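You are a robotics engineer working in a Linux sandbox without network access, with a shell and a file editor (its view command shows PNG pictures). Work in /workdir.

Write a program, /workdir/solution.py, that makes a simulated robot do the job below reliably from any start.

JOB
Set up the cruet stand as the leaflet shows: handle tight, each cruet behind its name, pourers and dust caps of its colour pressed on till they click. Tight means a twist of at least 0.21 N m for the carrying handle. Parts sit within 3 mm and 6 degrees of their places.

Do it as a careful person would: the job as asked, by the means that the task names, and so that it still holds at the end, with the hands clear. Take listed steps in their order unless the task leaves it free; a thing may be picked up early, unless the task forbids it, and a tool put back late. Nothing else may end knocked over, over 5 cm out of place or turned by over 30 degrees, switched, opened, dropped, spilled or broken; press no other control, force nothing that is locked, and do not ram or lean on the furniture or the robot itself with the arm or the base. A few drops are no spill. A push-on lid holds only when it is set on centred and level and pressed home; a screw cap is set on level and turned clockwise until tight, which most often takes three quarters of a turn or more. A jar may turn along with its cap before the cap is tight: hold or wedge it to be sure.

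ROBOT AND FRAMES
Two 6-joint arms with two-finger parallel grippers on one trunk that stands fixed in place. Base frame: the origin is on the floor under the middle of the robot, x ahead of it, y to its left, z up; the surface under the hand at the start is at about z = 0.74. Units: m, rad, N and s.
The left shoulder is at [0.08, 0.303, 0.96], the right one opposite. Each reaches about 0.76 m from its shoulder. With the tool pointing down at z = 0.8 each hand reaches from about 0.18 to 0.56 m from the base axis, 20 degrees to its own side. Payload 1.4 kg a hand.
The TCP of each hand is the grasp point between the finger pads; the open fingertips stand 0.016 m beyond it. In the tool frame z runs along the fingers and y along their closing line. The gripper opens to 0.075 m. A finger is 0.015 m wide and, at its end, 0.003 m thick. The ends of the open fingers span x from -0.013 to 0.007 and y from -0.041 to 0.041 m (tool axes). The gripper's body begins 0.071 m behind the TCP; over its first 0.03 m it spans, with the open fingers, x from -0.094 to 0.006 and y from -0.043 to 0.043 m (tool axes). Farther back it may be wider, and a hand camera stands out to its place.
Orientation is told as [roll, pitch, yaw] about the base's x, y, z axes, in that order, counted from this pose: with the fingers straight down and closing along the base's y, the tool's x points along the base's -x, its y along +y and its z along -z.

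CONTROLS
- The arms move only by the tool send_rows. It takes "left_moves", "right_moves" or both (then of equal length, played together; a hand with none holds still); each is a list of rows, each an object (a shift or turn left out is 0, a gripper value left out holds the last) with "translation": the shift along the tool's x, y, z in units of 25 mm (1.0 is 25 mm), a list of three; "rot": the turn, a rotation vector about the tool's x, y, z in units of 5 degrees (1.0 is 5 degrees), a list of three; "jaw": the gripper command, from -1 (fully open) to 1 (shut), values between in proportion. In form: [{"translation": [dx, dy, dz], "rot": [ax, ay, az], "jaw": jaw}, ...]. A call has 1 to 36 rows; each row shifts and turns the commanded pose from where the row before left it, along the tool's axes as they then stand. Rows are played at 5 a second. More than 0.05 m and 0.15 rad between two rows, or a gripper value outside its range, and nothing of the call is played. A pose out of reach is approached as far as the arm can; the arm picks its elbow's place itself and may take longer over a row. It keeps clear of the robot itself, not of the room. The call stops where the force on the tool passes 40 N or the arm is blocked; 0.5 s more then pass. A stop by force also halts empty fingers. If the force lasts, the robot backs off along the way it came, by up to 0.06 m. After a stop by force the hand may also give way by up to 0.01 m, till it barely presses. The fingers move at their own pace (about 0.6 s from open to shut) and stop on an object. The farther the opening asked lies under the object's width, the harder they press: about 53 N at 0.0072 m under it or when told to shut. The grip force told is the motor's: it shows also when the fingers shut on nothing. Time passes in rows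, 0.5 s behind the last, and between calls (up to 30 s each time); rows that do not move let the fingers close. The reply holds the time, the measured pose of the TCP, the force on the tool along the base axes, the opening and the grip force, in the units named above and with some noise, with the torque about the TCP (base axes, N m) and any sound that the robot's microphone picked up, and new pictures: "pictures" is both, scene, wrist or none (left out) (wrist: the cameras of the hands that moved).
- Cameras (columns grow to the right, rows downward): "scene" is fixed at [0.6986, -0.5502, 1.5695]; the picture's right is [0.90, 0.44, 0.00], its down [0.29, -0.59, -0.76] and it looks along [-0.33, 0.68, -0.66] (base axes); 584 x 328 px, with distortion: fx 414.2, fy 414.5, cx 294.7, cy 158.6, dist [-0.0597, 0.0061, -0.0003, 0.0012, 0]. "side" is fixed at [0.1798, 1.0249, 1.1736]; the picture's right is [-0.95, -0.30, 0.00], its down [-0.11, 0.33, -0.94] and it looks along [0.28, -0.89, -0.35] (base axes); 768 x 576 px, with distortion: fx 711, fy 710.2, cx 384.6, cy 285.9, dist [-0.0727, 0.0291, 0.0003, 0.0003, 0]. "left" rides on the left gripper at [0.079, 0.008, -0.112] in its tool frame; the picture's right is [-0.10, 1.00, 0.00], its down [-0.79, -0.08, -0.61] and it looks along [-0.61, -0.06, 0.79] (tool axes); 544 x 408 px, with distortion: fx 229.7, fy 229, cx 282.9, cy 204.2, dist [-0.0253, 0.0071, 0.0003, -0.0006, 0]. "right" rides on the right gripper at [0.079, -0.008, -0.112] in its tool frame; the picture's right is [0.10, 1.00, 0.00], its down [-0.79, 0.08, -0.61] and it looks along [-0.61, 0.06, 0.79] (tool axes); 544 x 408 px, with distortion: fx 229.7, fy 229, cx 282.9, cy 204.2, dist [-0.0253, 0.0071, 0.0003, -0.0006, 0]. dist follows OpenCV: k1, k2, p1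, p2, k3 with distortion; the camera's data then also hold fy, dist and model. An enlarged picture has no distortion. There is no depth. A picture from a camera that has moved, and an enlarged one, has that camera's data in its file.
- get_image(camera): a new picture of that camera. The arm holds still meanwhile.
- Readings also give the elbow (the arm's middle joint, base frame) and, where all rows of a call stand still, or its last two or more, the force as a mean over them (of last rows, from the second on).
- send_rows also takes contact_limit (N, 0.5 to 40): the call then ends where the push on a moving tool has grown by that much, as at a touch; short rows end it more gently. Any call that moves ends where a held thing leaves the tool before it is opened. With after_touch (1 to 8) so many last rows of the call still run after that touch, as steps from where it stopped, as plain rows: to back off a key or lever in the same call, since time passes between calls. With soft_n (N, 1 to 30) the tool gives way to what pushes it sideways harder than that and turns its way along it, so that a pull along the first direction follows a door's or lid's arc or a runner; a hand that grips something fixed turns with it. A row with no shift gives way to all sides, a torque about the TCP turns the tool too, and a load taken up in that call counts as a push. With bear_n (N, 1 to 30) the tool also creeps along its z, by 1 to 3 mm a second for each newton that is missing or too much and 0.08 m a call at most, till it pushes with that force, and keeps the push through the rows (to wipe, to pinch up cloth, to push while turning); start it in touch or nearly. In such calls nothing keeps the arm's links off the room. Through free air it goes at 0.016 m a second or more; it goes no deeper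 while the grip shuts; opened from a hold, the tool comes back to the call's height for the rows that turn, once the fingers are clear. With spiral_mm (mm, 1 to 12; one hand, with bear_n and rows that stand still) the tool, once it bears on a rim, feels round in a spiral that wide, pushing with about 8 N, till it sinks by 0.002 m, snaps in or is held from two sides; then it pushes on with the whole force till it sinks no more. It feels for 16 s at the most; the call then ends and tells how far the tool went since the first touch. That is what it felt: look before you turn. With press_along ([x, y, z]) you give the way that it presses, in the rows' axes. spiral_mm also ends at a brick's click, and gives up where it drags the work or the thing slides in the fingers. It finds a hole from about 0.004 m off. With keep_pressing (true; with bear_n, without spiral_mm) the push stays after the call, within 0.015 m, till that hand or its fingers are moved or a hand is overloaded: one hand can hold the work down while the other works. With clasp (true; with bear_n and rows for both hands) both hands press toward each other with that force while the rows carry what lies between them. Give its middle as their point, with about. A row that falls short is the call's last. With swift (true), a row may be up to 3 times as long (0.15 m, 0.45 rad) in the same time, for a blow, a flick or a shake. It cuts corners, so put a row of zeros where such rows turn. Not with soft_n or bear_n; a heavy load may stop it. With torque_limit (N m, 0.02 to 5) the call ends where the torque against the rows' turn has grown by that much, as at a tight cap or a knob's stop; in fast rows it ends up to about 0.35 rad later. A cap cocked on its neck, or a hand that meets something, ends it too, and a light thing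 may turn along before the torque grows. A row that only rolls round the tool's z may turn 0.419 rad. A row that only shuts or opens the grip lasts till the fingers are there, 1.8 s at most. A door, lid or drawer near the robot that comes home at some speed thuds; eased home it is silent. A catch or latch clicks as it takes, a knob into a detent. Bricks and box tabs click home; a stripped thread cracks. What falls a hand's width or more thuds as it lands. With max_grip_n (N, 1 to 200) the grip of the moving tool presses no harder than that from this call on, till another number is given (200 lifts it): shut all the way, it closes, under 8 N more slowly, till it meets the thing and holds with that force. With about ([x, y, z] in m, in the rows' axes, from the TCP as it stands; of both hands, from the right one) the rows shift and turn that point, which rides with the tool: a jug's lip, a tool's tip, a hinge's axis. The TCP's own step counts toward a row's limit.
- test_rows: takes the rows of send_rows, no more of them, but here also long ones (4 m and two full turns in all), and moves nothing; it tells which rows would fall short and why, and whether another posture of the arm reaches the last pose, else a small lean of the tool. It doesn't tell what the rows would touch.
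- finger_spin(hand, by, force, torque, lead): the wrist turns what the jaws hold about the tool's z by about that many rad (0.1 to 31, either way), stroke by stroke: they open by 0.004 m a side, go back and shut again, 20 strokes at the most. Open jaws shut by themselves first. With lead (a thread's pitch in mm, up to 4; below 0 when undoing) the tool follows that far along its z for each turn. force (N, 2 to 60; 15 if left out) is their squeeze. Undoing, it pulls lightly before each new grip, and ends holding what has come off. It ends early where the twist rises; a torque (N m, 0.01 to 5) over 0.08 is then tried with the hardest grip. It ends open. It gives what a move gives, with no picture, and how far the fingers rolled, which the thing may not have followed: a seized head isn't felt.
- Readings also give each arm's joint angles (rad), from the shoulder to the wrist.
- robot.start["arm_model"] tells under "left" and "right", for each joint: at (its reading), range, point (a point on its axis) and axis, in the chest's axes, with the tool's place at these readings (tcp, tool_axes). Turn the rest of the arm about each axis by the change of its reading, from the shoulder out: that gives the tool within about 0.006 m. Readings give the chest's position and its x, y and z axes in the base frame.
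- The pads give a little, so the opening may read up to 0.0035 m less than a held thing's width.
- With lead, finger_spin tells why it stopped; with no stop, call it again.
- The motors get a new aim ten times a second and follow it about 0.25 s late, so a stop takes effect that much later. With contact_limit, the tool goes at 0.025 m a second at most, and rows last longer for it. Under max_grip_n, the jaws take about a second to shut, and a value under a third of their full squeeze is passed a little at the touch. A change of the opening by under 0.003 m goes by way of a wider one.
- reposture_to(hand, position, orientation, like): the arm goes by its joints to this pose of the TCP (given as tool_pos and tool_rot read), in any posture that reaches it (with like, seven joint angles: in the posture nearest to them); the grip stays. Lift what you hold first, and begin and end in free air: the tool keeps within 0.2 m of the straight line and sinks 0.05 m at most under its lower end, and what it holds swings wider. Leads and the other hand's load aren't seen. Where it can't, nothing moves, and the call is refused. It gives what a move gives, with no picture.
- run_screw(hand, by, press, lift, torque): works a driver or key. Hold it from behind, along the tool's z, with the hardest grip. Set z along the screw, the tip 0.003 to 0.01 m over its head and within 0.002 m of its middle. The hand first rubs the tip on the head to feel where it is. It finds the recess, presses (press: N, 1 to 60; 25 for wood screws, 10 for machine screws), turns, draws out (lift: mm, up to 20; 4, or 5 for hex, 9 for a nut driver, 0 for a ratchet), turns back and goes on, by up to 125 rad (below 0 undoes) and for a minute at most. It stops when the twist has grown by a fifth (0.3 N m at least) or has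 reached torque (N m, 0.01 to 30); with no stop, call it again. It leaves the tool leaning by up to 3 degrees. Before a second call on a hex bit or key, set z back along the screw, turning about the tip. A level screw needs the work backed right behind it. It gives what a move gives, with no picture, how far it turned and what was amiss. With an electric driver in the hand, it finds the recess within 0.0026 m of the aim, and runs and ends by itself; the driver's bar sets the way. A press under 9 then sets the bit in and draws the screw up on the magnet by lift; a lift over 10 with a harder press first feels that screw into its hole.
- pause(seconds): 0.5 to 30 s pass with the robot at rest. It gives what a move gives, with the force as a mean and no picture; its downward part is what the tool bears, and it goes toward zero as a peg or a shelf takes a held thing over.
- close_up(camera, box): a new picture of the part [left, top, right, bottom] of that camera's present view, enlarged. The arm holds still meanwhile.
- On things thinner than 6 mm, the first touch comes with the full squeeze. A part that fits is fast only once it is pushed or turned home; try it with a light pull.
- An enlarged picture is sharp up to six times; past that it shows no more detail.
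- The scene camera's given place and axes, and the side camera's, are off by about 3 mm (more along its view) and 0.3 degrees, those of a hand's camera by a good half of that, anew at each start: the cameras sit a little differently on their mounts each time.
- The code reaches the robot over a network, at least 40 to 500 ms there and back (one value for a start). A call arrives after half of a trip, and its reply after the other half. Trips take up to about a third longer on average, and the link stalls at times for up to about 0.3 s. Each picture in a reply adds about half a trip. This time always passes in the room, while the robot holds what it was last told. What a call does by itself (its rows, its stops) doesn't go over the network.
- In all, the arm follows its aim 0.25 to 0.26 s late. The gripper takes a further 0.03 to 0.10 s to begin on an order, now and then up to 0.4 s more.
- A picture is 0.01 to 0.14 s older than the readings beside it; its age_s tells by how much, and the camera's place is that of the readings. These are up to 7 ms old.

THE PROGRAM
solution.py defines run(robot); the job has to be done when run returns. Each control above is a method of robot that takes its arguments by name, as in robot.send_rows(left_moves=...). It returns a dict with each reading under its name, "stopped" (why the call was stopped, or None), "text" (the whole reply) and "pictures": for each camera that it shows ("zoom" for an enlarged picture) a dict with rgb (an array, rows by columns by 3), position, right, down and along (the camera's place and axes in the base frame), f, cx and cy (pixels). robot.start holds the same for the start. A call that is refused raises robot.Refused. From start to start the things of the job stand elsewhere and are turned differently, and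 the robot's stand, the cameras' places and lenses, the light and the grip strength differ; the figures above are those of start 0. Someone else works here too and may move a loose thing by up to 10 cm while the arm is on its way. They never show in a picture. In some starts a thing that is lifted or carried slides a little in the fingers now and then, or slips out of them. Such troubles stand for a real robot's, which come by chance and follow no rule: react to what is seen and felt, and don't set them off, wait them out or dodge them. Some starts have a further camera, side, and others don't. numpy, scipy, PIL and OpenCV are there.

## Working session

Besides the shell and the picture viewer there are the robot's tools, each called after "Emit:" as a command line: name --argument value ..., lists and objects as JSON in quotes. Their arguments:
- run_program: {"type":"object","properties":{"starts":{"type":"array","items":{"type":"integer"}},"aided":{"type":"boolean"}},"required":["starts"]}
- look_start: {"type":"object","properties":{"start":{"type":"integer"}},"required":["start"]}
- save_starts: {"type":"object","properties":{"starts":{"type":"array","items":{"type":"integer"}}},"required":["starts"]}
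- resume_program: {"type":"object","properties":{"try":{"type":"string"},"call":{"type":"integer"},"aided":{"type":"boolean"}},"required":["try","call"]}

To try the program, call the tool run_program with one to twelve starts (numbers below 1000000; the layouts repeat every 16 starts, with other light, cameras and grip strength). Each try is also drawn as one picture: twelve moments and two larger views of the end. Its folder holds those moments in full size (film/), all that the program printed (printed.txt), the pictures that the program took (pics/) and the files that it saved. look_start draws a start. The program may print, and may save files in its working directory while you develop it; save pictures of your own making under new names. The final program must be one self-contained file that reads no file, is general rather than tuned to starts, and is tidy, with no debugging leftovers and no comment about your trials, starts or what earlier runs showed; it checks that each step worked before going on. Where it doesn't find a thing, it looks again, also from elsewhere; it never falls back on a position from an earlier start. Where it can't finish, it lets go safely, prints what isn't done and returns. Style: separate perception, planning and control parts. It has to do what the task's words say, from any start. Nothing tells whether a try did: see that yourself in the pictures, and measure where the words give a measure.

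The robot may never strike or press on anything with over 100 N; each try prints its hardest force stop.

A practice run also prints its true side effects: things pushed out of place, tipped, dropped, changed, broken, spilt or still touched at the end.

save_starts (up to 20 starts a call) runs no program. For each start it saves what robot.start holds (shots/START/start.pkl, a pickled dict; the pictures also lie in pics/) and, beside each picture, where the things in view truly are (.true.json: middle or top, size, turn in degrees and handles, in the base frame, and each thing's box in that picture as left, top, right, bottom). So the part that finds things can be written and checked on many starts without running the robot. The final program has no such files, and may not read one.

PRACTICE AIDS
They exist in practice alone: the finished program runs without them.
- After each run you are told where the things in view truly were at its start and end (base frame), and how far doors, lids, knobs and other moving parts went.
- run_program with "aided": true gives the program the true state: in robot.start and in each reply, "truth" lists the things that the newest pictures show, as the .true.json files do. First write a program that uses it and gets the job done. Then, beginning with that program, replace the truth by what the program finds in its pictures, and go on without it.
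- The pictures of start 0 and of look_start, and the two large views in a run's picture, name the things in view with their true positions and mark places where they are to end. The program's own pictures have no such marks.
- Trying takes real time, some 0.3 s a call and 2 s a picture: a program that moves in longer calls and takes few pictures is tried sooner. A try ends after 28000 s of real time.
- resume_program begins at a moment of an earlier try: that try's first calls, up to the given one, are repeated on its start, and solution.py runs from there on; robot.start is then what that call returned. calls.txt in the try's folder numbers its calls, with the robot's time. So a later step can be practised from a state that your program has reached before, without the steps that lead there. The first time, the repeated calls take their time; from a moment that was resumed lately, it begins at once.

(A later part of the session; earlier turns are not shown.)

```bash
cd /workdir && cat src/c_shapes.py src/d_parts.py
```

```text
# ======================================================================================
# Perception: solid models
# ======================================================================================

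# Looks of each surface, as (log red/green, log blue/green, log brightness): mean and spread.
PALETTE = {
    'table': ((-0.12, 0.17, 4.62), (0.06, 0.06, 0.45)),
    'gripper': ((0.02, 0.04, 4.02), (0.06, 0.06, 0.40)),
    'marble': ((0.04, 0.00, 5.12), (0.05, 0.05, 0.30)),
    'marble side': ((0.03, 0.02, 4.65), (0.06, 0.06, 0.40)),
    'green': ((-0.37, -0.54, 4.32), (0.15, 0.20, 0.45)),
    'red': ((0.85, 0.05, 4.20), (0.25, 0.10, 0.48)),
    'green glass': ((-0.13, -0.25, 4.43), (0.11, 0.14, 0.32)),
    'red glass': ((0.27, -0.04, 4.42), (0.14, 0.07, 0.32)),
    'brass': ((0.29, -0.83, 4.32), (0.11, 0.28, 0.55)),
    'walnut': ((0.26, -0.12, 4.15), (0.09, 0.08, 0.40)),
    'walnut side': ((0.23, -0.09, 3.77), (0.09, 0.08, 0.40)),
    'beech': ((0.30, -0.30, 4.85), (0.08, 0.10, 0.35)),
    'beech side': ((0.29, -0.30, 4.43), (0.08, 0.10, 0.35)),
    'steel': ((0.02, 0.03, 4.30), (0.08, 0.07, 0.60)),
    'rubber': ((0.02, 0.07, 3.73), (0.07, 0.07, 0.40)),
    'paper': ((0.04, -0.01, 5.08), (0.06, 0.05, 0.35)),
}
SURFACE = {name: index for index, name in enumerate(PALETTE)}
SURFACE_MEAN = np.array([mean for mean, _ in PALETTE.values()], np.float32)
SURFACE_SPREAD = np.array([spread for _, spread in PALETTE.values()], np.float32)


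class Shape:
    """A rigid model, built from sizes in mm: surfaces and edges to be seen, and solids to keep clear of."""

    def __init__(self):
        self.faces, self.cones, self.holes, self.lines, self.rings = [], [], [], [], []
        self.solids, self.skin = [], np.zeros((0, 3))

    def solid_box(self, half_x, half_y, z0, z1, x=0, y=0, rotation=np.eye(3)):
        place = pose_of(rotation @ np.array([x, y, (z0 + z1) / 2]) * MM, rotation)
        half = np.array([half_x, half_y, (z1 - z0) / 2]) * MM
        self.solids.append((inverse(place), half))
        ticks = [np.linspace(-size, size, 2 + int(size / 0.008)) for size in half]
        grid = np.stack(np.meshgrid(*ticks), axis=-1).reshape(-1, 3)
        return self.cover(carry(place, grid[np.isclose(np.abs(grid), half).sum(axis=1) >= 2]))

    def solid_rods(self, *rods, x=0, y=0):
        """Upright cylinders, each as (radius, bottom, top)."""
        ring = np.array([rot_z(angle)[:, 0] for angle in np.arange(10) * np.pi / 5])
        for radius, z0, z1 in np.array(rods) * MM:
            middle = np.array([x * MM, y * MM, (z0 + z1) / 2])
            self.solids.append((pose_of(-middle), np.array([radius, (z1 - z0) / 2])))
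            for z in np.linspace(z0, z1, 2 + int((z1 - z0) / 0.02)):
                self.cover(ring * radius + (*middle[:2], z))
        return self

    def cover(self, points):
        self.skin = np.vstack([self.skin, points])
        self.low, self.high = self.skin.min(axis=0), self.skin.max(axis=0)
        self.middle, self.radius = (self.low + self.high) / 2, norm(self.high - self.low) / 2
        return self

    def distance(self, points):
        nearest = np.full(len(points), np.inf)
        for place, half in self.solids:
            local = np.abs(carry(place, points))
            gaps = (local if len(half) == 3 else np.c_[norm(local[:, :2]), local[:, 2]]) - half
            nearest = np.minimum(nearest, norm(np.maximum(gaps, 0)) + np.minimum(gaps.max(axis=1), 0))
        return nearest

    def face(self, corner, side_a, side_b, surface, triangle=False):
        corner, side_a, side_b = (np.array(v) * MM for v in (corner, side_a, side_b))
        dual = np.linalg.inv(np.array([side_a, side_b, np.cross(side_a, side_b)]))
        self.faces.append((corner, dual, triangle, SURFACE[surface]))
        return self

    def outline(self, corners, trust):
        corners = np.array(corners) * MM
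        self.lines += [(corners[i - 1], corners[i], trust) for i in range(len(corners))]

    def patch(self, x0, x1, y0, y1, z, surface, trust=1.0):
        self.outline([(x0, y0, z), (x1, y0, z), (x1, y1, z), (x0, y1, z)], trust)
        return self.face((x0, y0, z), (x1 - x0, 0, 0), (0, y1 - y0, 0), surface)

    def walls(self, half_x, half_y, z0, z1, surface, trust=1.0, y=0):
        corners = np.array([(-half_x, -half_y), (half_x, -half_y), (half_x, half_y), (-half_x, half_y)])
        corners = corners + (0, y)
        for here, there in zip(corners, np.roll(corners, 1, axis=0)):
            self.face((*here, z0), (*(there - here), 0), (0, 0, z1 - z0), surface)
            self.lines.append((np.r_[here, z0] * MM, np.r_[here, z1] * MM, trust))
        return self

    def block(self, half_x, half_y, z0, z1, top, side, trust=1.0, y=0):
        self.patch(-half_x, half_x, y - half_y, y + half_y, z1, top, trust)
        self.patch(-half_x, half_x, y - half_y, y + half_y, z0, side, trust)
        return self.walls(half_x, half_y, z0, z1, side, trust, y)

    def lathe(self, profile, x=0, y=0):
        """A turned surface: rows of (radius, height, surface up to the next row, trust in its edges)."""
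        for (r0, z0, surface, trust), (r1, z1, *_) in zip(profile, profile[1:]):
            self.cones.append((*(np.array([x, y, r0, z0, r1, z1]) * MM), SURFACE[surface], trust))
        trusts = [row[3] for row in profile[:-1]]
        for (r, z, *_), before, after in zip(profile, [0] + trusts, trusts + [0]):
            if r > 0:
                self.rings.append((*(np.array([x, y, r, z]) * MM), max(before, after)))
        return self

    def bore(self, x, y, radius, z0, z1, surface, trust=1.0):
        self.holes.append((*(np.array([x, y, radius, z0, z1]) * MM), 2))
        return self.lathe([(radius, z0, surface, trust), (radius, z1)], x, y)

    def square_bore(self, half, z0, z1, surface, trust=1.0):
        self.holes.append((0, 0, half * MM, z0 * MM, z1 * MM, np.inf))
        for z in (z0, z1):
            self.outline([(-half, -half, z), (half, -half, z), (half, half, z), (-half, half, z)], trust)
        return self.walls(half, half, z0, z1, surface, trust)

    def hull(self, points, surface):
        points = np.array(points, float)
        for a, b, c in points[ConvexHull(points).simplices]:
            self.face(a, b - a, c - a, surface, triangle=True)
        return self

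    def cast(self, eye, rays):
        """Distance along each ray (in ray lengths) to the first hit, and the surface there."""
        reach, surfaces = [], []
        with np.errstate(all='ignore'):
            if self.faces:
                corner, dual, triangle, surface = (np.array(column) for column in zip(*self.faces))
                start = np.einsum('fi,fij->jf', eye - corner, dual)
                t = -start[2] / (rays @ dual[:, :, 2].T)
                a, b = (start[k] + t * (rays @ dual[:, :, k].T) for k in (0, 1))
                hit = (t > 0) & (a >= 0) & (b >= 0) & (np.where(triangle, a + b, np.maximum(a, b)) <= 1)
                ray, face = np.nonzero(hit)
                point = eye + t[ray, face, None] * rays[ray]
                for x, y, radius, z0, z1, order in self.holes:
                    inside = np.linalg.norm(point[:, :2] - (x, y), order, axis=1) < radius - 1e-6
                    inside &= (point[:, 2] > z0 - 1e-6) & (point[:, 2] < z1 + 1e-6)
                    hit[ray[inside], face[inside]] = False
                reach.append(np.where(hit, t, np.inf))
                surfaces.append(surface)
            if self.cones:
                x, y, r0, z0, r1, z1, surface, _ = np.array(self.cones).T
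                dx, dy, dz = rays.T[:, :, None]
                ex, ey, slope = eye[0] - x, eye[1] - y, (r1 - r0) / (z1 - z0)
                at_eye = r0 + slope * (eye[2] - z0)
                a = dx * dx + dy * dy - (slope * dz) ** 2
                b = ex * dx + ey * dy - at_eye * slope * dz
                root = np.sqrt(b * b - a * (ex * ex + ey * ey - at_eye ** 2))
                t = (z0 - eye[2]) / dz
                radius = np.hypot(ex + t * dx, ey + t * dy)
                best = np.where((z0 == z1) & (t > 0) & ((radius - r0) * (radius - r1) <= 0), t, np.inf)
                for t in ((-b - root) / a, (-b + root) / a):
                    z = eye[2] + t * dz
                    best = np.where((t > 0) & (t < best) & ((z - z0) * (z - z1) < 0), t, best)
                reach.append(best)
                surfaces.append(surface.astype(int))
        reach = np.hstack(reach)
        return reach.min(axis=1), np.hstack(surfaces)[reach.argmin(axis=1)]

    def edges(self, eye, spacing):
        """Points, directions and trust along all creases, and along the outlines seen from the eye."""
        lines = list(self.lines)
        for x, y, r0, z0, r1, z1, _, trust in self.cones:
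            if z0 != z1:
                cosine = (r0 + (r1 - r0) * (eye[2] - z0) / (z1 - z0)) / np.hypot(eye[0] - x, eye[1] - y)
                for sign in (-1, 1) if abs(cosine) < 1 else ():
                    angle = np.arctan2(eye[1] - y, eye[0] - x) + sign * np.arccos(cosine)
                    out = np.array([np.cos(angle), np.sin(angle), 0])
                    lines.append(((x, y, z0) + r0 * out, (x, y, z1) + r1 * out, trust))
        rows = []
        for start, end, trust in lines:
            length = norm(end - start)
            count = int(round(length / spacing)) if trust else 0
            along = (np.arange(count)[:, None] + 0.5) / max(count, 1)
            rows.append(np.c_[start + along * (end - start), np.tile([*(end - start) / length, trust], (count, 1))])
        for x, y, r, z, trust in self.rings:
            angle = np.linspace(0, 2 * np.pi, max(12, int(2 * np.pi * r / spacing)) if trust else 0, endpoint=False)
            c, s, one = np.cos(angle), np.sin(angle), np.ones_like(angle)
            rows.append(np.c_[x + r * c, y + r * s, z * one, -s, c, 0 * one, trust * one])
        rows = np.vstack(rows)
        return rows[:, :3], rows[:, 3:6], rows[:, 6]


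# ======================================================================================
# Perception: the parts, the things around them and the gripper (sizes in mm)
# ======================================================================================

TABLE_Z = 0.74
WELL_X, WELL_FLOOR, POST_SHOULDER, STUD_TOP = 47, 16, 70, 94.3
GUARD_HEIGHT, HANDLE_LENGTH, CRUET_HEIGHT, PLUG_LENGTH, SPOUT_TOP, RACK_HEIGHT = 12, 120, 128, 16, 46, 28
LEAFLET_LEAN = 28 * DEG


def base_shape():
    """Origin: on the table under the post. The names lie toward -y, the green one toward -x."""
    shape = Shape().block(87.82, 44.9, 1.1, 24, 'marble', 'marble side', 0.3, y=-9.1)
    for sign, colour in ((-1, 'green'), (1, 'red')):
        shape.patch(*sorted((sign * 16.15, sign * 77.95)), -47.98, -30.16, 24.7, colour)
        shape.bore(sign * WELL_X, 0, 23.07, WELL_FLOOR, 24, 'marble side', 0.15)
        shape.lathe([(0, WELL_FLOOR, 'marble', 0), (23.07, WELL_FLOOR)], sign * WELL_X)
    shape.lathe([(7.8, 24, 'brass', 1), (7.8, POST_SHOULDER, 'brass', 0.5), (0, POST_SHOULDER)])
    shape.block(5, 5, POST_SHOULDER, 80.3, 'brass', 'brass', 0.5)
    shape.lathe([(3.8, 80.3, 'brass', 0.5), (3.8, 92.8, 'brass', 0.5), (2.9, STUD_TOP, 'brass', 0.5), (0, STUD_TOP)])
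    return shape.solid_box(88, 45, 0, 25, y=-9.1).solid_rods((8, 25, 81), (4, 81, 95))


def guard_shape():
    shape = Shape().block(77, 28.95, 0, GUARD_HEIGHT, 'walnut', 'walnut side')
    for x in (-WELL_X, WELL_X):
        shape.bore(x, 0, 23.35, 0, GUARD_HEIGHT, 'walnut side')
    return shape.square_bore(5.6, 0, GUARD_HEIGHT, 'walnut side', 0.3).solid_box(77, 29, 0, GUARD_HEIGHT)


def handle_shape():
    shape = Shape().lathe([
        (0, 0, 'brass', 0), (8.9, 0, 'brass', 1), (8.9, 18, 'brass', 1), (4.45, 24, 'brass', 1), (4.45, 86, 'walnut', 0.3),
        (8.3, 86, 'walnut', 0.3), (14.75, 91.6, 'walnut', 0.4), (14.75, 115.3, 'walnut', 0.4),
        (10.4, HANDLE_LENGTH, 'walnut', 0.4), (0, HANDLE_LENGTH)])
    return shape.solid_rods((9, 0, 22), (4.5, 22, 87), (15, 87, HANDLE_LENGTH))


def cruet_shape(colour):
    glass = colour + ' glass'
    shape = Shape().lathe([
        (0, 0, glass, 0), (20.5, 0, glass, 0.3), (22, 2, glass, 0.3), (22, 19, colour, 1), (22.2, 19, colour, 1),
        (22.2, 49, glass, 1), (22, 49, glass, 0.6), (22, 84.5, glass, 0.6), (12.5, 104.7, glass, 1),
        (12.5, CRUET_HEIGHT, glass, 1), (0, CRUET_HEIGHT)])
    return shape.solid_rods((22, 0, 89), (18, 89, 99), (12.5, 99, CRUET_HEIGHT))


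def pourer_shape(colour):
    """Origin: under the collar."""
    shape = Shape().lathe([
        (0, -PLUG_LENGTH, 'rubber', 0), (7, -PLUG_LENGTH, 'rubber', 0.7), (8.75, -13, 'rubber', 0.7), (8.75, 0, colour, 0),
        (13.85, 0, colour, 1), (13.85, 10.6, colour, 1), (12.6, 11.9, colour, 1), (5.1, 11.9, 'steel', 0.5),
        (3.45, 31.5, 'steel', 0.7), (3.45, 44.1, 'steel', 0.7), (2.2, SPOUT_TOP, 'steel', 0.5), (0, SPOUT_TOP)])
    return shape.solid_rods((9, -PLUG_LENGTH, 0), (14, 0, 12), (4.5, 12, SPOUT_TOP))


def cap_shape(colour):
    shape = Shape().lathe([
        (0, 0, colour, 0), (7.46, 0, colour, 1), (7.46, 13.45, colour, 1), (7.18, 13.45, colour, 1),
        (7.18, 18.8, colour, 1), (5.05, 22, colour, 1), (0, 22)])
    return shape.solid_rods((7.5, 0, 22))


def rack_shape():
    return Shape().block(83, 28, 0, RACK_HEIGHT, 'beech', 'beech side').solid_box(83, 28, 0, RACK_HEIGHT)


def leaflet_shape():
    """Origin: the middle of its lower edge. It leans back toward +y, on a strut and a foot."""
    lean = rot_x(-LEAFLET_LEAN)
    shape = Shape().face((-210, 0, 0), (420, 0, 0), lean[:, 2] * 299, 'paper')
    shape.outline([lean @ (x, 0, z) for x, z in ((-210, 0), (210, 0), (210, 299), (-210, 299))], 1)
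    shape.face((-210, 2, 0), (420, 0, 0), (0, 190, 0), 'marble side')
    shape.face((-210, 150, 0), (420, 0, 0), lean[:, 2] * 200 - (0, 148, 0), 'marble side')
    return shape.solid_box(212, 9, 0, 302, y=6, rotation=lean).solid_box(212, 55, 0, 130, y=135)


def trunk_shape():
    """The robot's beam, mast and shoulders, in the base frame."""
    shape = Shape().solid_box(100, 400, 700, 920, x=35).solid_rods((50, 900, 1300), x=30)
    for y in (-300, 300):
        shape.solid_rods((60, 900, 1030), x=60, y=y)
    return shape


@lru_cache(maxsize=None)
def gripper_shape(opening):
    """What the hand's camera sees of the gripper, in the tool frame, for an opening in mm."""
    shape = Shape()
    # height, extent in x, inner and outer face; then the trust in the edges up to the next level
    levels = [(15.1, -6.4, 5.6, 0.1, 2.9, 1), (-12.2, -27.1, 5.8, 0.1, 7.6, 0.3),
              (-54.7, -63, 8.5, 4, 22.7, 0), (-68, -108, 8.5, 4, 24, 0)]
    for sign in (-1, 1):
        rings = [[(x, sign * (opening / 2 + y), z) for x, y in ((x1, y0), (x1, y1), (x0, y1), (x0, y0))]
                 for z, x0, x1, y0, y1, _ in levels]
        shape.outline(rings[0], 1)
        for lower, upper, level in zip(rings, rings[1:], levels):
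            shape.hull(lower + upper, 'gripper')
            shape.lines += [(np.array(a) * MM, np.array(b) * MM, level[-1]) for a, b in zip(lower, upper)]
    shape.hull([(x, y, z) for x in (-92, 8) for y in (-64, 64) for z in (-64, -100)], 'gripper')
    return shape.solid_box(60, 64, -100, 16, x=-50)


@lru_cache(maxsize=None)
def gripper_spheres(opening):
    """Spheres (x, y, z, radius in m; tool frame) that fill the gripper and its camera."""
    spheres = []
    for z in (15, 10, 4, -3, -11, -19, -28, -37, -46, -57, -69):
        back = np.interp(z, (-47, -39, -27, -12, 15), (-106, -64, -44, -27, -7))
        thickness = np.interp(z, (-55, -12, 15), (23, 7, 2))
        for x in np.linspace(back, 5, 2 + int((5 - back) / 13)):
            spheres += [(x, sign * (opening / 2 + y), z, 1) for sign in (-1, 1) for y in (1, thickness)]
    spheres += [(x, y, -81, 13) for x in (-80, -61, -42, -23, -4) for y in (-33, -11, 11, 33)]
    spheres += [(-44, 0, z, 34) for z in (-110, -135, -160, -190)] + [(-87, 0, -102, 18)]
    spheres += [(x, 0, -125, 9) for x in (5, 20, 35, 50, 65)] + [(86, y, -122, 18) for y in (-8, 8)]
    return np.array(spheres) * MM


class Kind:
    """A sort of thing.

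    key: its most telling surface and that surface's height; symmetry: the turn that leaves it the same (0: any);
    grip: its width between the fingers and how far down it they may reach; offsets: places along it to grip;
    lift: the rise that frees it from its rest; play: how far it may shift and turn unnoticed;
    facing: the range of its yaw; in_rack: its height when it stands in the rack; on_side: the height and slope of its axis when it lies."""

    def __init__(self, shape, key, symmetry=0.0, grip=(0, 0), offsets=(0,), lift=20, weight=0.0, play=(0.15, 0.15),
                 facing=None, in_rack=None, on_side=None):
        self.shape, self.symmetry, self.weight, self.play = shape, symmetry, weight, play
        self.key, self.mark, self.facing = SURFACE[key[0]], UP * key[1] * MM, facing or (0, symmetry)
        (self.width, self.floor), self.offsets, self.lift = np.array(grip) * MM, np.array(offsets) * MM, lift * MM
        self.rests = {}
        if in_rack is not None:
            self.rests['in the rack'] = self.resting(in_rack, 0)
        if shape.low[2] > -10 * MM:
            self.rests['standing'] = self.resting(0, 0)
        if on_side is not None:
            self.rests['lying'] = self.resting(on_side[0], (90 - on_side[1]) * DEG)

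    def resting(self, height, lean):
        middle = rot_y(lean) @ self.shape.middle
        return pose_of((-middle[0], -middle[1], TABLE_Z + height * MM), rot_y(lean))


KINDS = {
    'base': Kind(base_shape(), ('marble', 24), 2 * np.pi, play=((0.1, 0.1, 0), (0, 0, 0.1))),
    'rack': Kind(rack_shape(), ('beech', RACK_HEIGHT), np.pi),
    'guard': Kind(guard_shape(), ('walnut', GUARD_HEIGHT), np.pi, grip=(58, 2.5), offsets=(0, 22, -22, 45, -45),
                  weight=0.5, play=(0.2, (0.3, 0.3, 1.5))),
    'handle': Kind(handle_shape(), ('brass', 55), grip=(30, 95), lift=35, weight=0.7, in_rack=6, on_side=(8.9, 3.7)),
}
for hue in ('green', 'red'):
    KINDS[hue + ' cruet'] = Kind(cruet_shape(hue), (hue + ' glass', 70), grip=(25, 107), weight=1.2, play=(0.4, 0.7), on_side=(22, 0))
    KINDS[hue + ' pourer'] = Kind(pourer_shape(hue), (hue, 8), grip=(27.6, 2), lift=28, weight=0.1, in_rack=28.2, on_side=(13.9, 0))
    KINDS[hue + ' cap'] = Kind(cap_shape(hue), (hue, 11), grip=(15, 4), on_side=(7.5, 0))
KINDS['leaflet'] = KINDS['other leaflet'] = Kind(leaflet_shape(), ('paper', 130), 2 * np.pi, facing=(-165 * DEG, -15 * DEG))
```

```bash
cd /workdir && cat src/e_view.py src/f_belief.py
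```

```text
# ======================================================================================
# Perception: pictures, and fitting the models to their edges
# ======================================================================================

def colour_features(rgb):
    logs = np.log(np.maximum(rgb, 0) + 8)
    return np.stack([logs[..., 0] - logs[..., 1], logs[..., 2] - logs[..., 1], logs.mean(axis=-1)], axis=-1)


def colour_cast(rgb):
    """How the table's colour in this picture differs from the palette's; None if too little of it shows."""
    features = colour_features(cv2.blur(rgb.astype(np.float32), (5, 5))[::4, ::4]).reshape(-1, 3)
    table = features[(features[:, 1] - features[:, 0] > 0.17) & (features[:, 1] > 0.07) & (features[:, 2] > 3.9)]
    if len(table) < 0.08 * len(features):
        return None
    return ((np.median(table, axis=0) - SURFACE_MEAN[SURFACE['table']]) * (0.8, 0.8, 0.6)).astype(np.float32)


def likeness(features, surface):
    """From 0 to 1: how well the colours suit the surface."""
    distance = (((features - SURFACE_MEAN[surface]) / SURFACE_SPREAD[surface]) ** 2).sum(axis=-1)
    return (1 + distance / 9) ** -2.5


class View:
    """A picture free of distortion, with the camera's pose (columns: right, down, along)."""

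    def __init__(self, picture, cast=None):
        self.f, self.centre = float(picture['f']), np.array([picture['cx'], picture['cy']], float)
        rgb = np.ascontiguousarray(picture['rgb'][..., :3])
        if np.any(picture.get('dist', 0)):
            lens, ideal = (np.array([[self.f, 0, self.centre[0]], [0, fy, self.centre[1]], [0, 0, 1]])
                           for fy in (picture['fy'], self.f))
            rgb = cv2.undistort(rgb, lens, np.array(picture['dist'], float), None, ideal)
        self.size = np.array(rgb.shape[1::-1])
        self.rgb = rgb.astype(np.float32)
        own_cast = colour_cast(rgb)
        self.cast = own_cast if own_cast is not None else np.zeros(3, np.float32) if cast is None else cast
        left, _, right = np.linalg.svd(np.array([picture['right'], picture['down'], picture['along']]).T)
        self.pose = pose_of(picture['position'], left @ right)
        self.blurred, self.maps, self.blind = {}, {}, np.inf

    def project(self, points):
        local = carry(inverse(self.pose), points)
        return self.centre + self.f * local[..., :2] / np.maximum(local[..., 2:], 0.01)

    def rays(self, pixels):
        flat = (np.asarray(pixels) - self.centre) / self.f
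        return np.concatenate([flat, np.ones_like(flat[..., :1])], axis=-1) @ self.pose[:3, :3].T

    def on_plane(self, pixels, height):
        rays = self.rays(pixels)
        return self.pose[:3, 3] + rays * ((height - self.pose[2, 3]) / np.minimum(rays[..., 2:], -1e-3))

    def coarse_pixels(self, step):
        return np.stack(np.meshgrid(*(np.arange((step - 1) / 2, size, step) for size in self.size)), axis=-1)

    def enlarged(self, image):
        return cv2.resize(image.astype(np.float32), tuple(self.size), interpolation=cv2.INTER_NEAREST)

    def shows(self, pixels, margin=2):
        return np.all((pixels >= margin) & (pixels <= self.size - 1 - margin), axis=-1)

    def pixel_size(self, point):
        return norm(point - self.pose[:3, 3]) / self.f

    def smooth(self, blur):
        if blur not in self.blurred:
            self.blurred[blur] = cv2.GaussianBlur(self.rgb, (0, 0), blur)
        return self.blurred[blur]

    def surface_map(self, surface):
        if surface not in self.maps:
            self.maps[surface] = likeness(colour_features(self.smooth(0.8)) - self.cast, surface).astype(np.float32)
        return self.maps[surface]


def sample(image, pixels):
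    """The image's values at an array of pixel places."""
    flat = pixels.reshape(-1, 2).astype(np.float32)
    grid = np.resize(flat, (-(-len(flat) // 512), 512, 2))
    values = cv2.remap(image, grid, None, cv2.INTER_LINEAR, borderMode=cv2.BORDER_REPLICATE)
    return values.reshape(-1, *image.shape[2:])[:len(flat)].reshape(*pixels.shape[:-1], *image.shape[2:])


def cast_rays(view, pixels, bodies):
    """Depth and surface that the bodies, pairs of shape and pose, would show at these pixels."""
    rays = view.rays(pixels.reshape(-1, 2))
    depth, surface = np.full(len(rays), np.inf), np.full(len(rays), SURFACE['table'])
    for shape, pose in bodies:
        eye, local = carry(inverse(pose), view.pose[:3, 3]), rays @ pose[:3, :3]
        near = np.nonzero(norm(np.cross(local, shape.middle - eye)) < 1.1 * shape.radius * norm(local))[0]
        if len(near):
            reach, hit = shape.cast(eye, local[near])
            surface[near] = np.where(reach < depth[near], hit, surface[near])
            depth[near] = np.minimum(reach, depth[near])
    return depth.reshape(pixels.shape[:-1]), surface.reshape(pixels.shape[:-1])


class Outline:
    """The edges of one body that a view should show, with the surfaces on their two sides."""

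    def __init__(self, view, shape, pose, others=(), spacing=6):
        eye = carry(inverse(pose), view.pose[:3, 3])
        local, direction, trust = shape.edges(eye, spacing * view.pixel_size(pose[:3, 3]))
        points = carry(pose, local)
        pixels = view.project(points)
        tangent = view.project(carry(pose, local + direction * 1e-4)) - pixels
        normal = tangent[:, ::-1] * (1, -1) / np.maximum(norm(tangent), 1e-9)[:, None]
        depth = carry(inverse(view.pose), points)[:, 2]
        keep = np.nonzero(view.shows(pixels, 5) & (depth > 0.02))[0]
        across = np.array([-2.5, -0.15, 0.15, 2.5])[:, None, None]
        seen, surface = cast_rays(view, pixels[keep] + across * normal[keep], [(shape, pose), *others])
        clean = (surface[0] == surface[1]) & (surface[2] == surface[3]) & (surface[1] != surface[2])
        clean &= np.abs(seen[1:3].min(axis=0) - depth[keep]) < 1.5 * MM + 5 * depth[keep] / view.f * 0.5
        keep = keep[clean]
        self.local, self.pixels, self.normal, self.trust = local[keep], pixels[keep], normal[keep], trust[keep]
        self.sides = surface[1:3, clean]
        self.open = np.isinf(seen[1:3, clean])
        self.outward = np.trunc(np.clip((seen[2, clean] - seen[1, clean]) / (3 * MM), -1, 1))

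    def __len__(self):
        return len(self.local)

    def match(self, view, reach):
        """Offsets along the normals (pixels) and, for each edge point, how like its edge each offset looks."""
        step = 1.0 if reach <= 14 else 2.0
        offsets = np.arange(-np.ceil(reach / step) - 4, np.ceil(reach / step) + 5) * step
        line = self.pixels[:, None] + offsets[:, None] * self.normal[:, None]
        aside = (self.normal[:, ::-1] * (1, -1))[:, None] * 1.5 * step
        colours = sum(sample(view.smooth(0.8 * step), line + k * aside) for k in (-1, 0, 1)) / 3
        features = colour_features(colours) - view.cast
        slope = norm(colours[:, 2:] - colours[:, :-2])[:, 2:-2]
        before, after = features[:, :-6], features[:, 6:]
        first, second = self.sides[:, :, None]
        slack = np.where(self.open, 0.35, 0.08)[:, :, None]
        suits = (slack[0] + (1 - slack[0]) * likeness(before, first)) * (slack[1] + (1 - slack[1]) * likeness(after, second))
        swapped = likeness(before, second) * likeness(after, first)
        score = suits * np.clip(2 * suits / (suits + swapped) - 0.9, 0, 1) * slope / (slope + 10)
        peak = (slope[:, 1:-1] >= slope[:, :-2]) & (slope[:, 1:-1] > slope[:, 2:]) & view.shows(line[:, 4:-4])
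        bend = np.minimum(slope[:, :-2] - 2 * slope[:, 1:-1] + slope[:, 2:], -1e-6)
        fine = np.where(peak, 0.5 * (slope[:, :-2] - slope[:, 2:]) / bend, 0)
        return offsets[4:-4] + fine * step, score[:, 1:-1] * peak

    def best_shift(self, view, reach):
        """The shift in the picture, up to reach pixels, that suits the edges best."""
        step = max(1.5, reach / 22)
        steps = np.arange(-reach, reach + 1e-6, step)
        shifts = np.stack(np.meshgrid(steps, steps), axis=-1).reshape(-1, 2)
        total = np.zeros(len(shifts))
        chosen = np.arange(len(self))[::max(1, len(self) // 120)]
        for side, sign in ((0, -1), (1, 1)):
            for surface in set(self.sides[side, chosen][~self.open[side, chosen]]):
                group = chosen[self.sides[side, chosen] == surface]
                chart = cv2.GaussianBlur(view.surface_map(surface), (0, 0), 0.6 * step)
                inward = sign * (1 + step) * self.normal[group, None]
                places = self.pixels[group, None] + shifts
                contrast = sample(chart, places + inward) - sample(chart, places - inward)
                total += self.trust[group] @ (np.maximum(contrast, -0.1) * view.shows(places))
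        return shifts[np.argmax(total * (1 - 0.1 * (norm(shifts) / reach) ** 2))]


# ======================================================================================
# Perception: one Kalman filter over a tree of frames (arms, cameras, parts)
# ======================================================================================

def spread(shift, turn):
    """Covariance of a pose from standard deviations in mm and degrees."""
    return np.diag(np.r_[np.broadcast_to(shift, 3) * MM, np.broadcast_to(turn, 3) * DEG] ** 2)


def cross_matrix(v):
    return np.array([[0, -v[2], v[1]], [v[2], 0, -v[0]], [-v[1], v[0], 0]])


class Frame:
    """Something whose pose in its parent's frame is estimated."""

    def __init__(self, belief, parent, local, covariance, shape=None):
        self.belief, self.parent, self.local, self.shape = belief, parent, local, shape
        self.block = belief.add(self, covariance)

    @property
    def parent_pose(self):
        return np.eye(4) if self.parent is None else self.parent.pose

    @property
    def pose(self):
        return self.parent_pose @ self.local

    @property
    def position(self):
        return self.pose[:3, 3]

    def attach(self, parent, local, covariance):
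        self.parent, self.local = parent, local
        self.belief.fade(self.block, 0.0, covariance)

    def loosen(self, covariance):
        self.belief.fade(self.block, 1.0, covariance)

    def save(self):
        return self.local

    def restore(self, saved, step):
        self.local = nudged(saved, step)

    def own_twists(self):
        axes = self.parent_pose[:3, :3]
        return np.block([[axes, cross_matrix(self.position) @ axes], [np.zeros((3, 3)), axes]])

    def twists(self):
        """How the frame moves (velocity at the origin, turn) with each number of the filter's state."""
        total = np.zeros((6, len(self.belief.covariance))) if self.parent is None else self.parent.twists()
        total[:, self.block] += self.own_twists()
        return total


class Joints(Frame):
    """An arm's joints: each truly stands at its reading plus a lasting offset plus its gear's play."""

    OFFSET = np.array([0.6, 0.8, 0.8, 3.5, 3.5, 3.5]) * DEG
    DRIFT = np.array([0.03, 0.06, 0.06, 0.08, 0.05, 0.04]) * DEG
    BACKLASH = np.array([0.15, 0.04, 0.04, 0.03, 0.05, 0.055]) * DEG
    SCATTER = np.array([0.06, 0.04, 0.04, 0.06, 0.05, 0.05]) * DEG

    def __init__(self, belief, parent, reading):
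        self.reading, self.slack, self.error = reading, np.zeros(6), np.zeros(12)
        super().__init__(belief, parent, None, np.diag(np.r_[self.OFFSET, self.SCATTER + self.BACKLASH] ** 2))
        self.restore(self.error, 0)

    @property
    def offset(self):
        return self.error[:6] + self.error[6:] + self.slack

    def read(self, reading):
        change, self.reading = reading - self.reading, reading
        self.slack = np.clip(self.slack - change, -self.BACKLASH, self.BACKLASH)
        kept = np.r_[np.ones(6), np.exp(-np.abs(change) / (0.3 * DEG))]
        drift = self.DRIFT ** 2 * np.abs(change[:5]).sum()
        self.belief.fade(self.block, kept, np.diag(np.r_[drift, self.SCATTER ** 2 * (1 - kept[6:] ** 2)]))
        self.restore(self.error * kept, 0)

    def save(self):
        return self.error

    def restore(self, saved, step):
        self.error = saved + step
        self.local, self.points, self.axes = arm_chain(self.reading + self.offset)

    def own_twists(self):
        points, axes = carry(self.parent_pose, self.points), self.axes @ self.parent_pose[:3, :3].T
        return np.tile(np.c_[np.cross(points, axes), axes].T, 2)


class Belief:
    """The frames with their joint covariance; pictures correct them."""

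    def __init__(self):
        self.frames, self.covariance = [], np.zeros((0, 0))

    def add(self, frame, covariance):
        size = len(self.covariance)
        self.frames.append(frame)
        self.covariance = np.pad(self.covariance, (0, len(covariance)))
        self.covariance[size:, size:] = covariance
        return slice(size, len(self.covariance))

    def fade(self, block, kept, added):
        self.covariance[block, :] *= np.reshape(kept, (-1, 1))
        self.covariance[:, block] *= kept
        self.covariance[block, block] += added

    def doubt(self, frame, other, point):
        """Covariance of a point's place on one frame as seen from another."""
        moves = np.c_[np.eye(3), -cross_matrix(point)] @ (frame.twists() - other.twists())
        return moves @ self.covariance @ moves.T

    def save(self):
        return [frame.save() for frame in self.frames], self.covariance.copy()

    def restore(self, saved, step=None):
        states, self.covariance = saved[0], saved[1].copy()
        for frame, state in zip(self.frames, states):
            frame.restore(state, np.zeros(frame.block.stop - frame.block.start) if step is None else step[frame.block])


class EdgeSet:
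    """One body's outline in a view with the edges found near it, linear in the body's twist.

    Each picture may also show the body a little displaced, and its outline a little swollen."""

    def __init__(self, view, camera, body, scenery, covariance, limit):
        self.body = body
        self.outline = outline = Outline(view, body.shape, body.pose, scenery)
        self.moves = np.pad(body.twists() - camera.twists(), ((0, 1), (0, 0)))
        points = carry(body.pose, outline.local)
        self.depth = carry(inverse(view.pose), points)[:, 2]
        self.slopes = np.c_[self.gradient(view, points, outline.normal), outline.outward * view.f / self.depth]
        doubt = self.moves @ covariance @ self.moves.T
        self.doubt = np.sqrt(np.einsum('ni,ij,nj->n', self.slopes, doubt, self.slopes).max(initial=0))
        self.reach = float(np.clip(3 * self.doubt + 4, 0, limit))
        self.noise = np.hypot(0.3, 0.05 * MM * view.f / self.depth) * np.sqrt(max(3.0, len(outline) / 25))
        self.information, self.pull = np.zeros((7, 7)), np.zeros(7)
        if len(outline):
            self.offsets, self.scores = outline.match(view, self.reach)
            blur = 0.1 * MM + 0.15 * self.depth.mean() / view.f
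            sizes = np.diag([blur] * 3 + [0.1 * DEG] * 3 + [1.2 * blur])
            sizes[:3, 3:6] = cross_matrix(points.mean(axis=0)) @ sizes[3:6, 3:6]
            self.nuisance = sizes @ sizes.T

    @staticmethod
    def gradient(view, points, normals):
        local = carry(inverse(view.pose), points)
        push = np.c_[normals, -(normals * local[:, :2]).sum(axis=1) / local[:, 2]] * (view.f / local[:, 2:])
        push = push @ view.pose[:3, :3].T
        return np.c_[push, np.cross(points, push)]

    def equations(self, step, narrowing):
        """Normal equations for a further step, from the edge that suits each point best."""
        twist = self.moves @ step
        expected = self.slopes @ (twist + self.nuisance @ (self.pull - self.information @ twist))
        width = max(self.reach * narrowing, 0.8)
        pick = (self.scores * np.exp(-0.5 * ((self.offsets - expected[:, None]) / (1.5 * width)) ** 2)).argmax(axis=1)
        found, self.score = (values[np.arange(len(pick)), pick] for values in (self.offsets, self.scores))
        self.misfit = found - expected
        self.weight = self.outline.trust * np.minimum(self.score / 0.3, 1) / (1 + (self.misfit / width) ** 2) ** 2
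        weighted = self.slopes.T * (self.weight / self.noise ** 2)
        weighted = np.linalg.solve(np.eye(7) + weighted @ self.slopes @ self.nuisance, weighted)
        self.information, self.pull = weighted @ self.slopes, weighted @ found
        return self.moves.T @ self.information @ self.moves, self.moves.T @ self.pull

    def quality(self, view):
        """The share of the outline that was found where the fit puts it."""
        close = np.abs(self.misfit) < np.maximum(1.3, 0.4 * MM * view.f / self.depth)
        return float(self.outline.trust @ (close * np.minimum(self.score / 0.15, 1)) / self.outline.trust.sum())


def fit_view(belief, view, camera, bodies, scenery=()):
    """Corrects the belief so that the bodies' edges meet the picture's.

    scenery holds the frames that may hide them. Gives, for each body that shows, how well it fits."""
    saved = belief.save()
    prior, size = saved[1], len(saved[1])
    step, covariance = np.zeros(size), prior

    def edge_set(body, limit):
        view.pose = camera.pose
        others = [(frame.shape, frame.pose) for frame in dict.fromkeys([*bodies, *scenery]) if frame is not body]
        return EdgeSet(view, camera, body, others, covariance, limit)

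    def solve(information, pull):
        posterior = np.linalg.solve(np.eye(size) + prior @ information, prior)
        return posterior @ (pull + information @ step), (posterior + posterior.T) / 2

    for body in bodies:
        edges = edge_set(body, 4)
        if len(edges.outline) >= 12 and edges.doubt > 4:
            shift = edges.outline.best_shift(view, min(3.5 * edges.doubt, 0.2 * view.f))
            middle = np.tile(carry(body.pose, edges.outline.local).mean(axis=0), (2, 1))
            rows = EdgeSet.gradient(view, middle, np.eye(2)) @ edges.moves[:6]
            gain = covariance @ rows.T @ np.linalg.inv(rows @ covariance @ rows.T + 4 * np.eye(2))
            step, covariance = step + gain @ shift, covariance - gain @ rows @ covariance
            belief.restore(saved, step)
    sets = []
    for limit in (24, 12, 6, 4):
        sets = [edges for edges in (edge_set(body, limit) for body in bodies) if len(edges.outline) >= 8]
        if not sets:
            belief.restore(saved)
            return {}
        new_step = step
        for narrowing in (0.6, 0.45, 0.33, 0.25, 0.2):
            terms = [edges.equations(new_step - step, narrowing) for edges in sets]
            new_step, posterior = solve(*(sum(column) for column in zip(*terms)))
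        step = new_step
        belief.restore(saved, step)
    belief.covariance = posterior
    view.pose, view.edge_sets = camera.pose, sets
    return {edges.body: edges.quality(view) for edges in sets}
```

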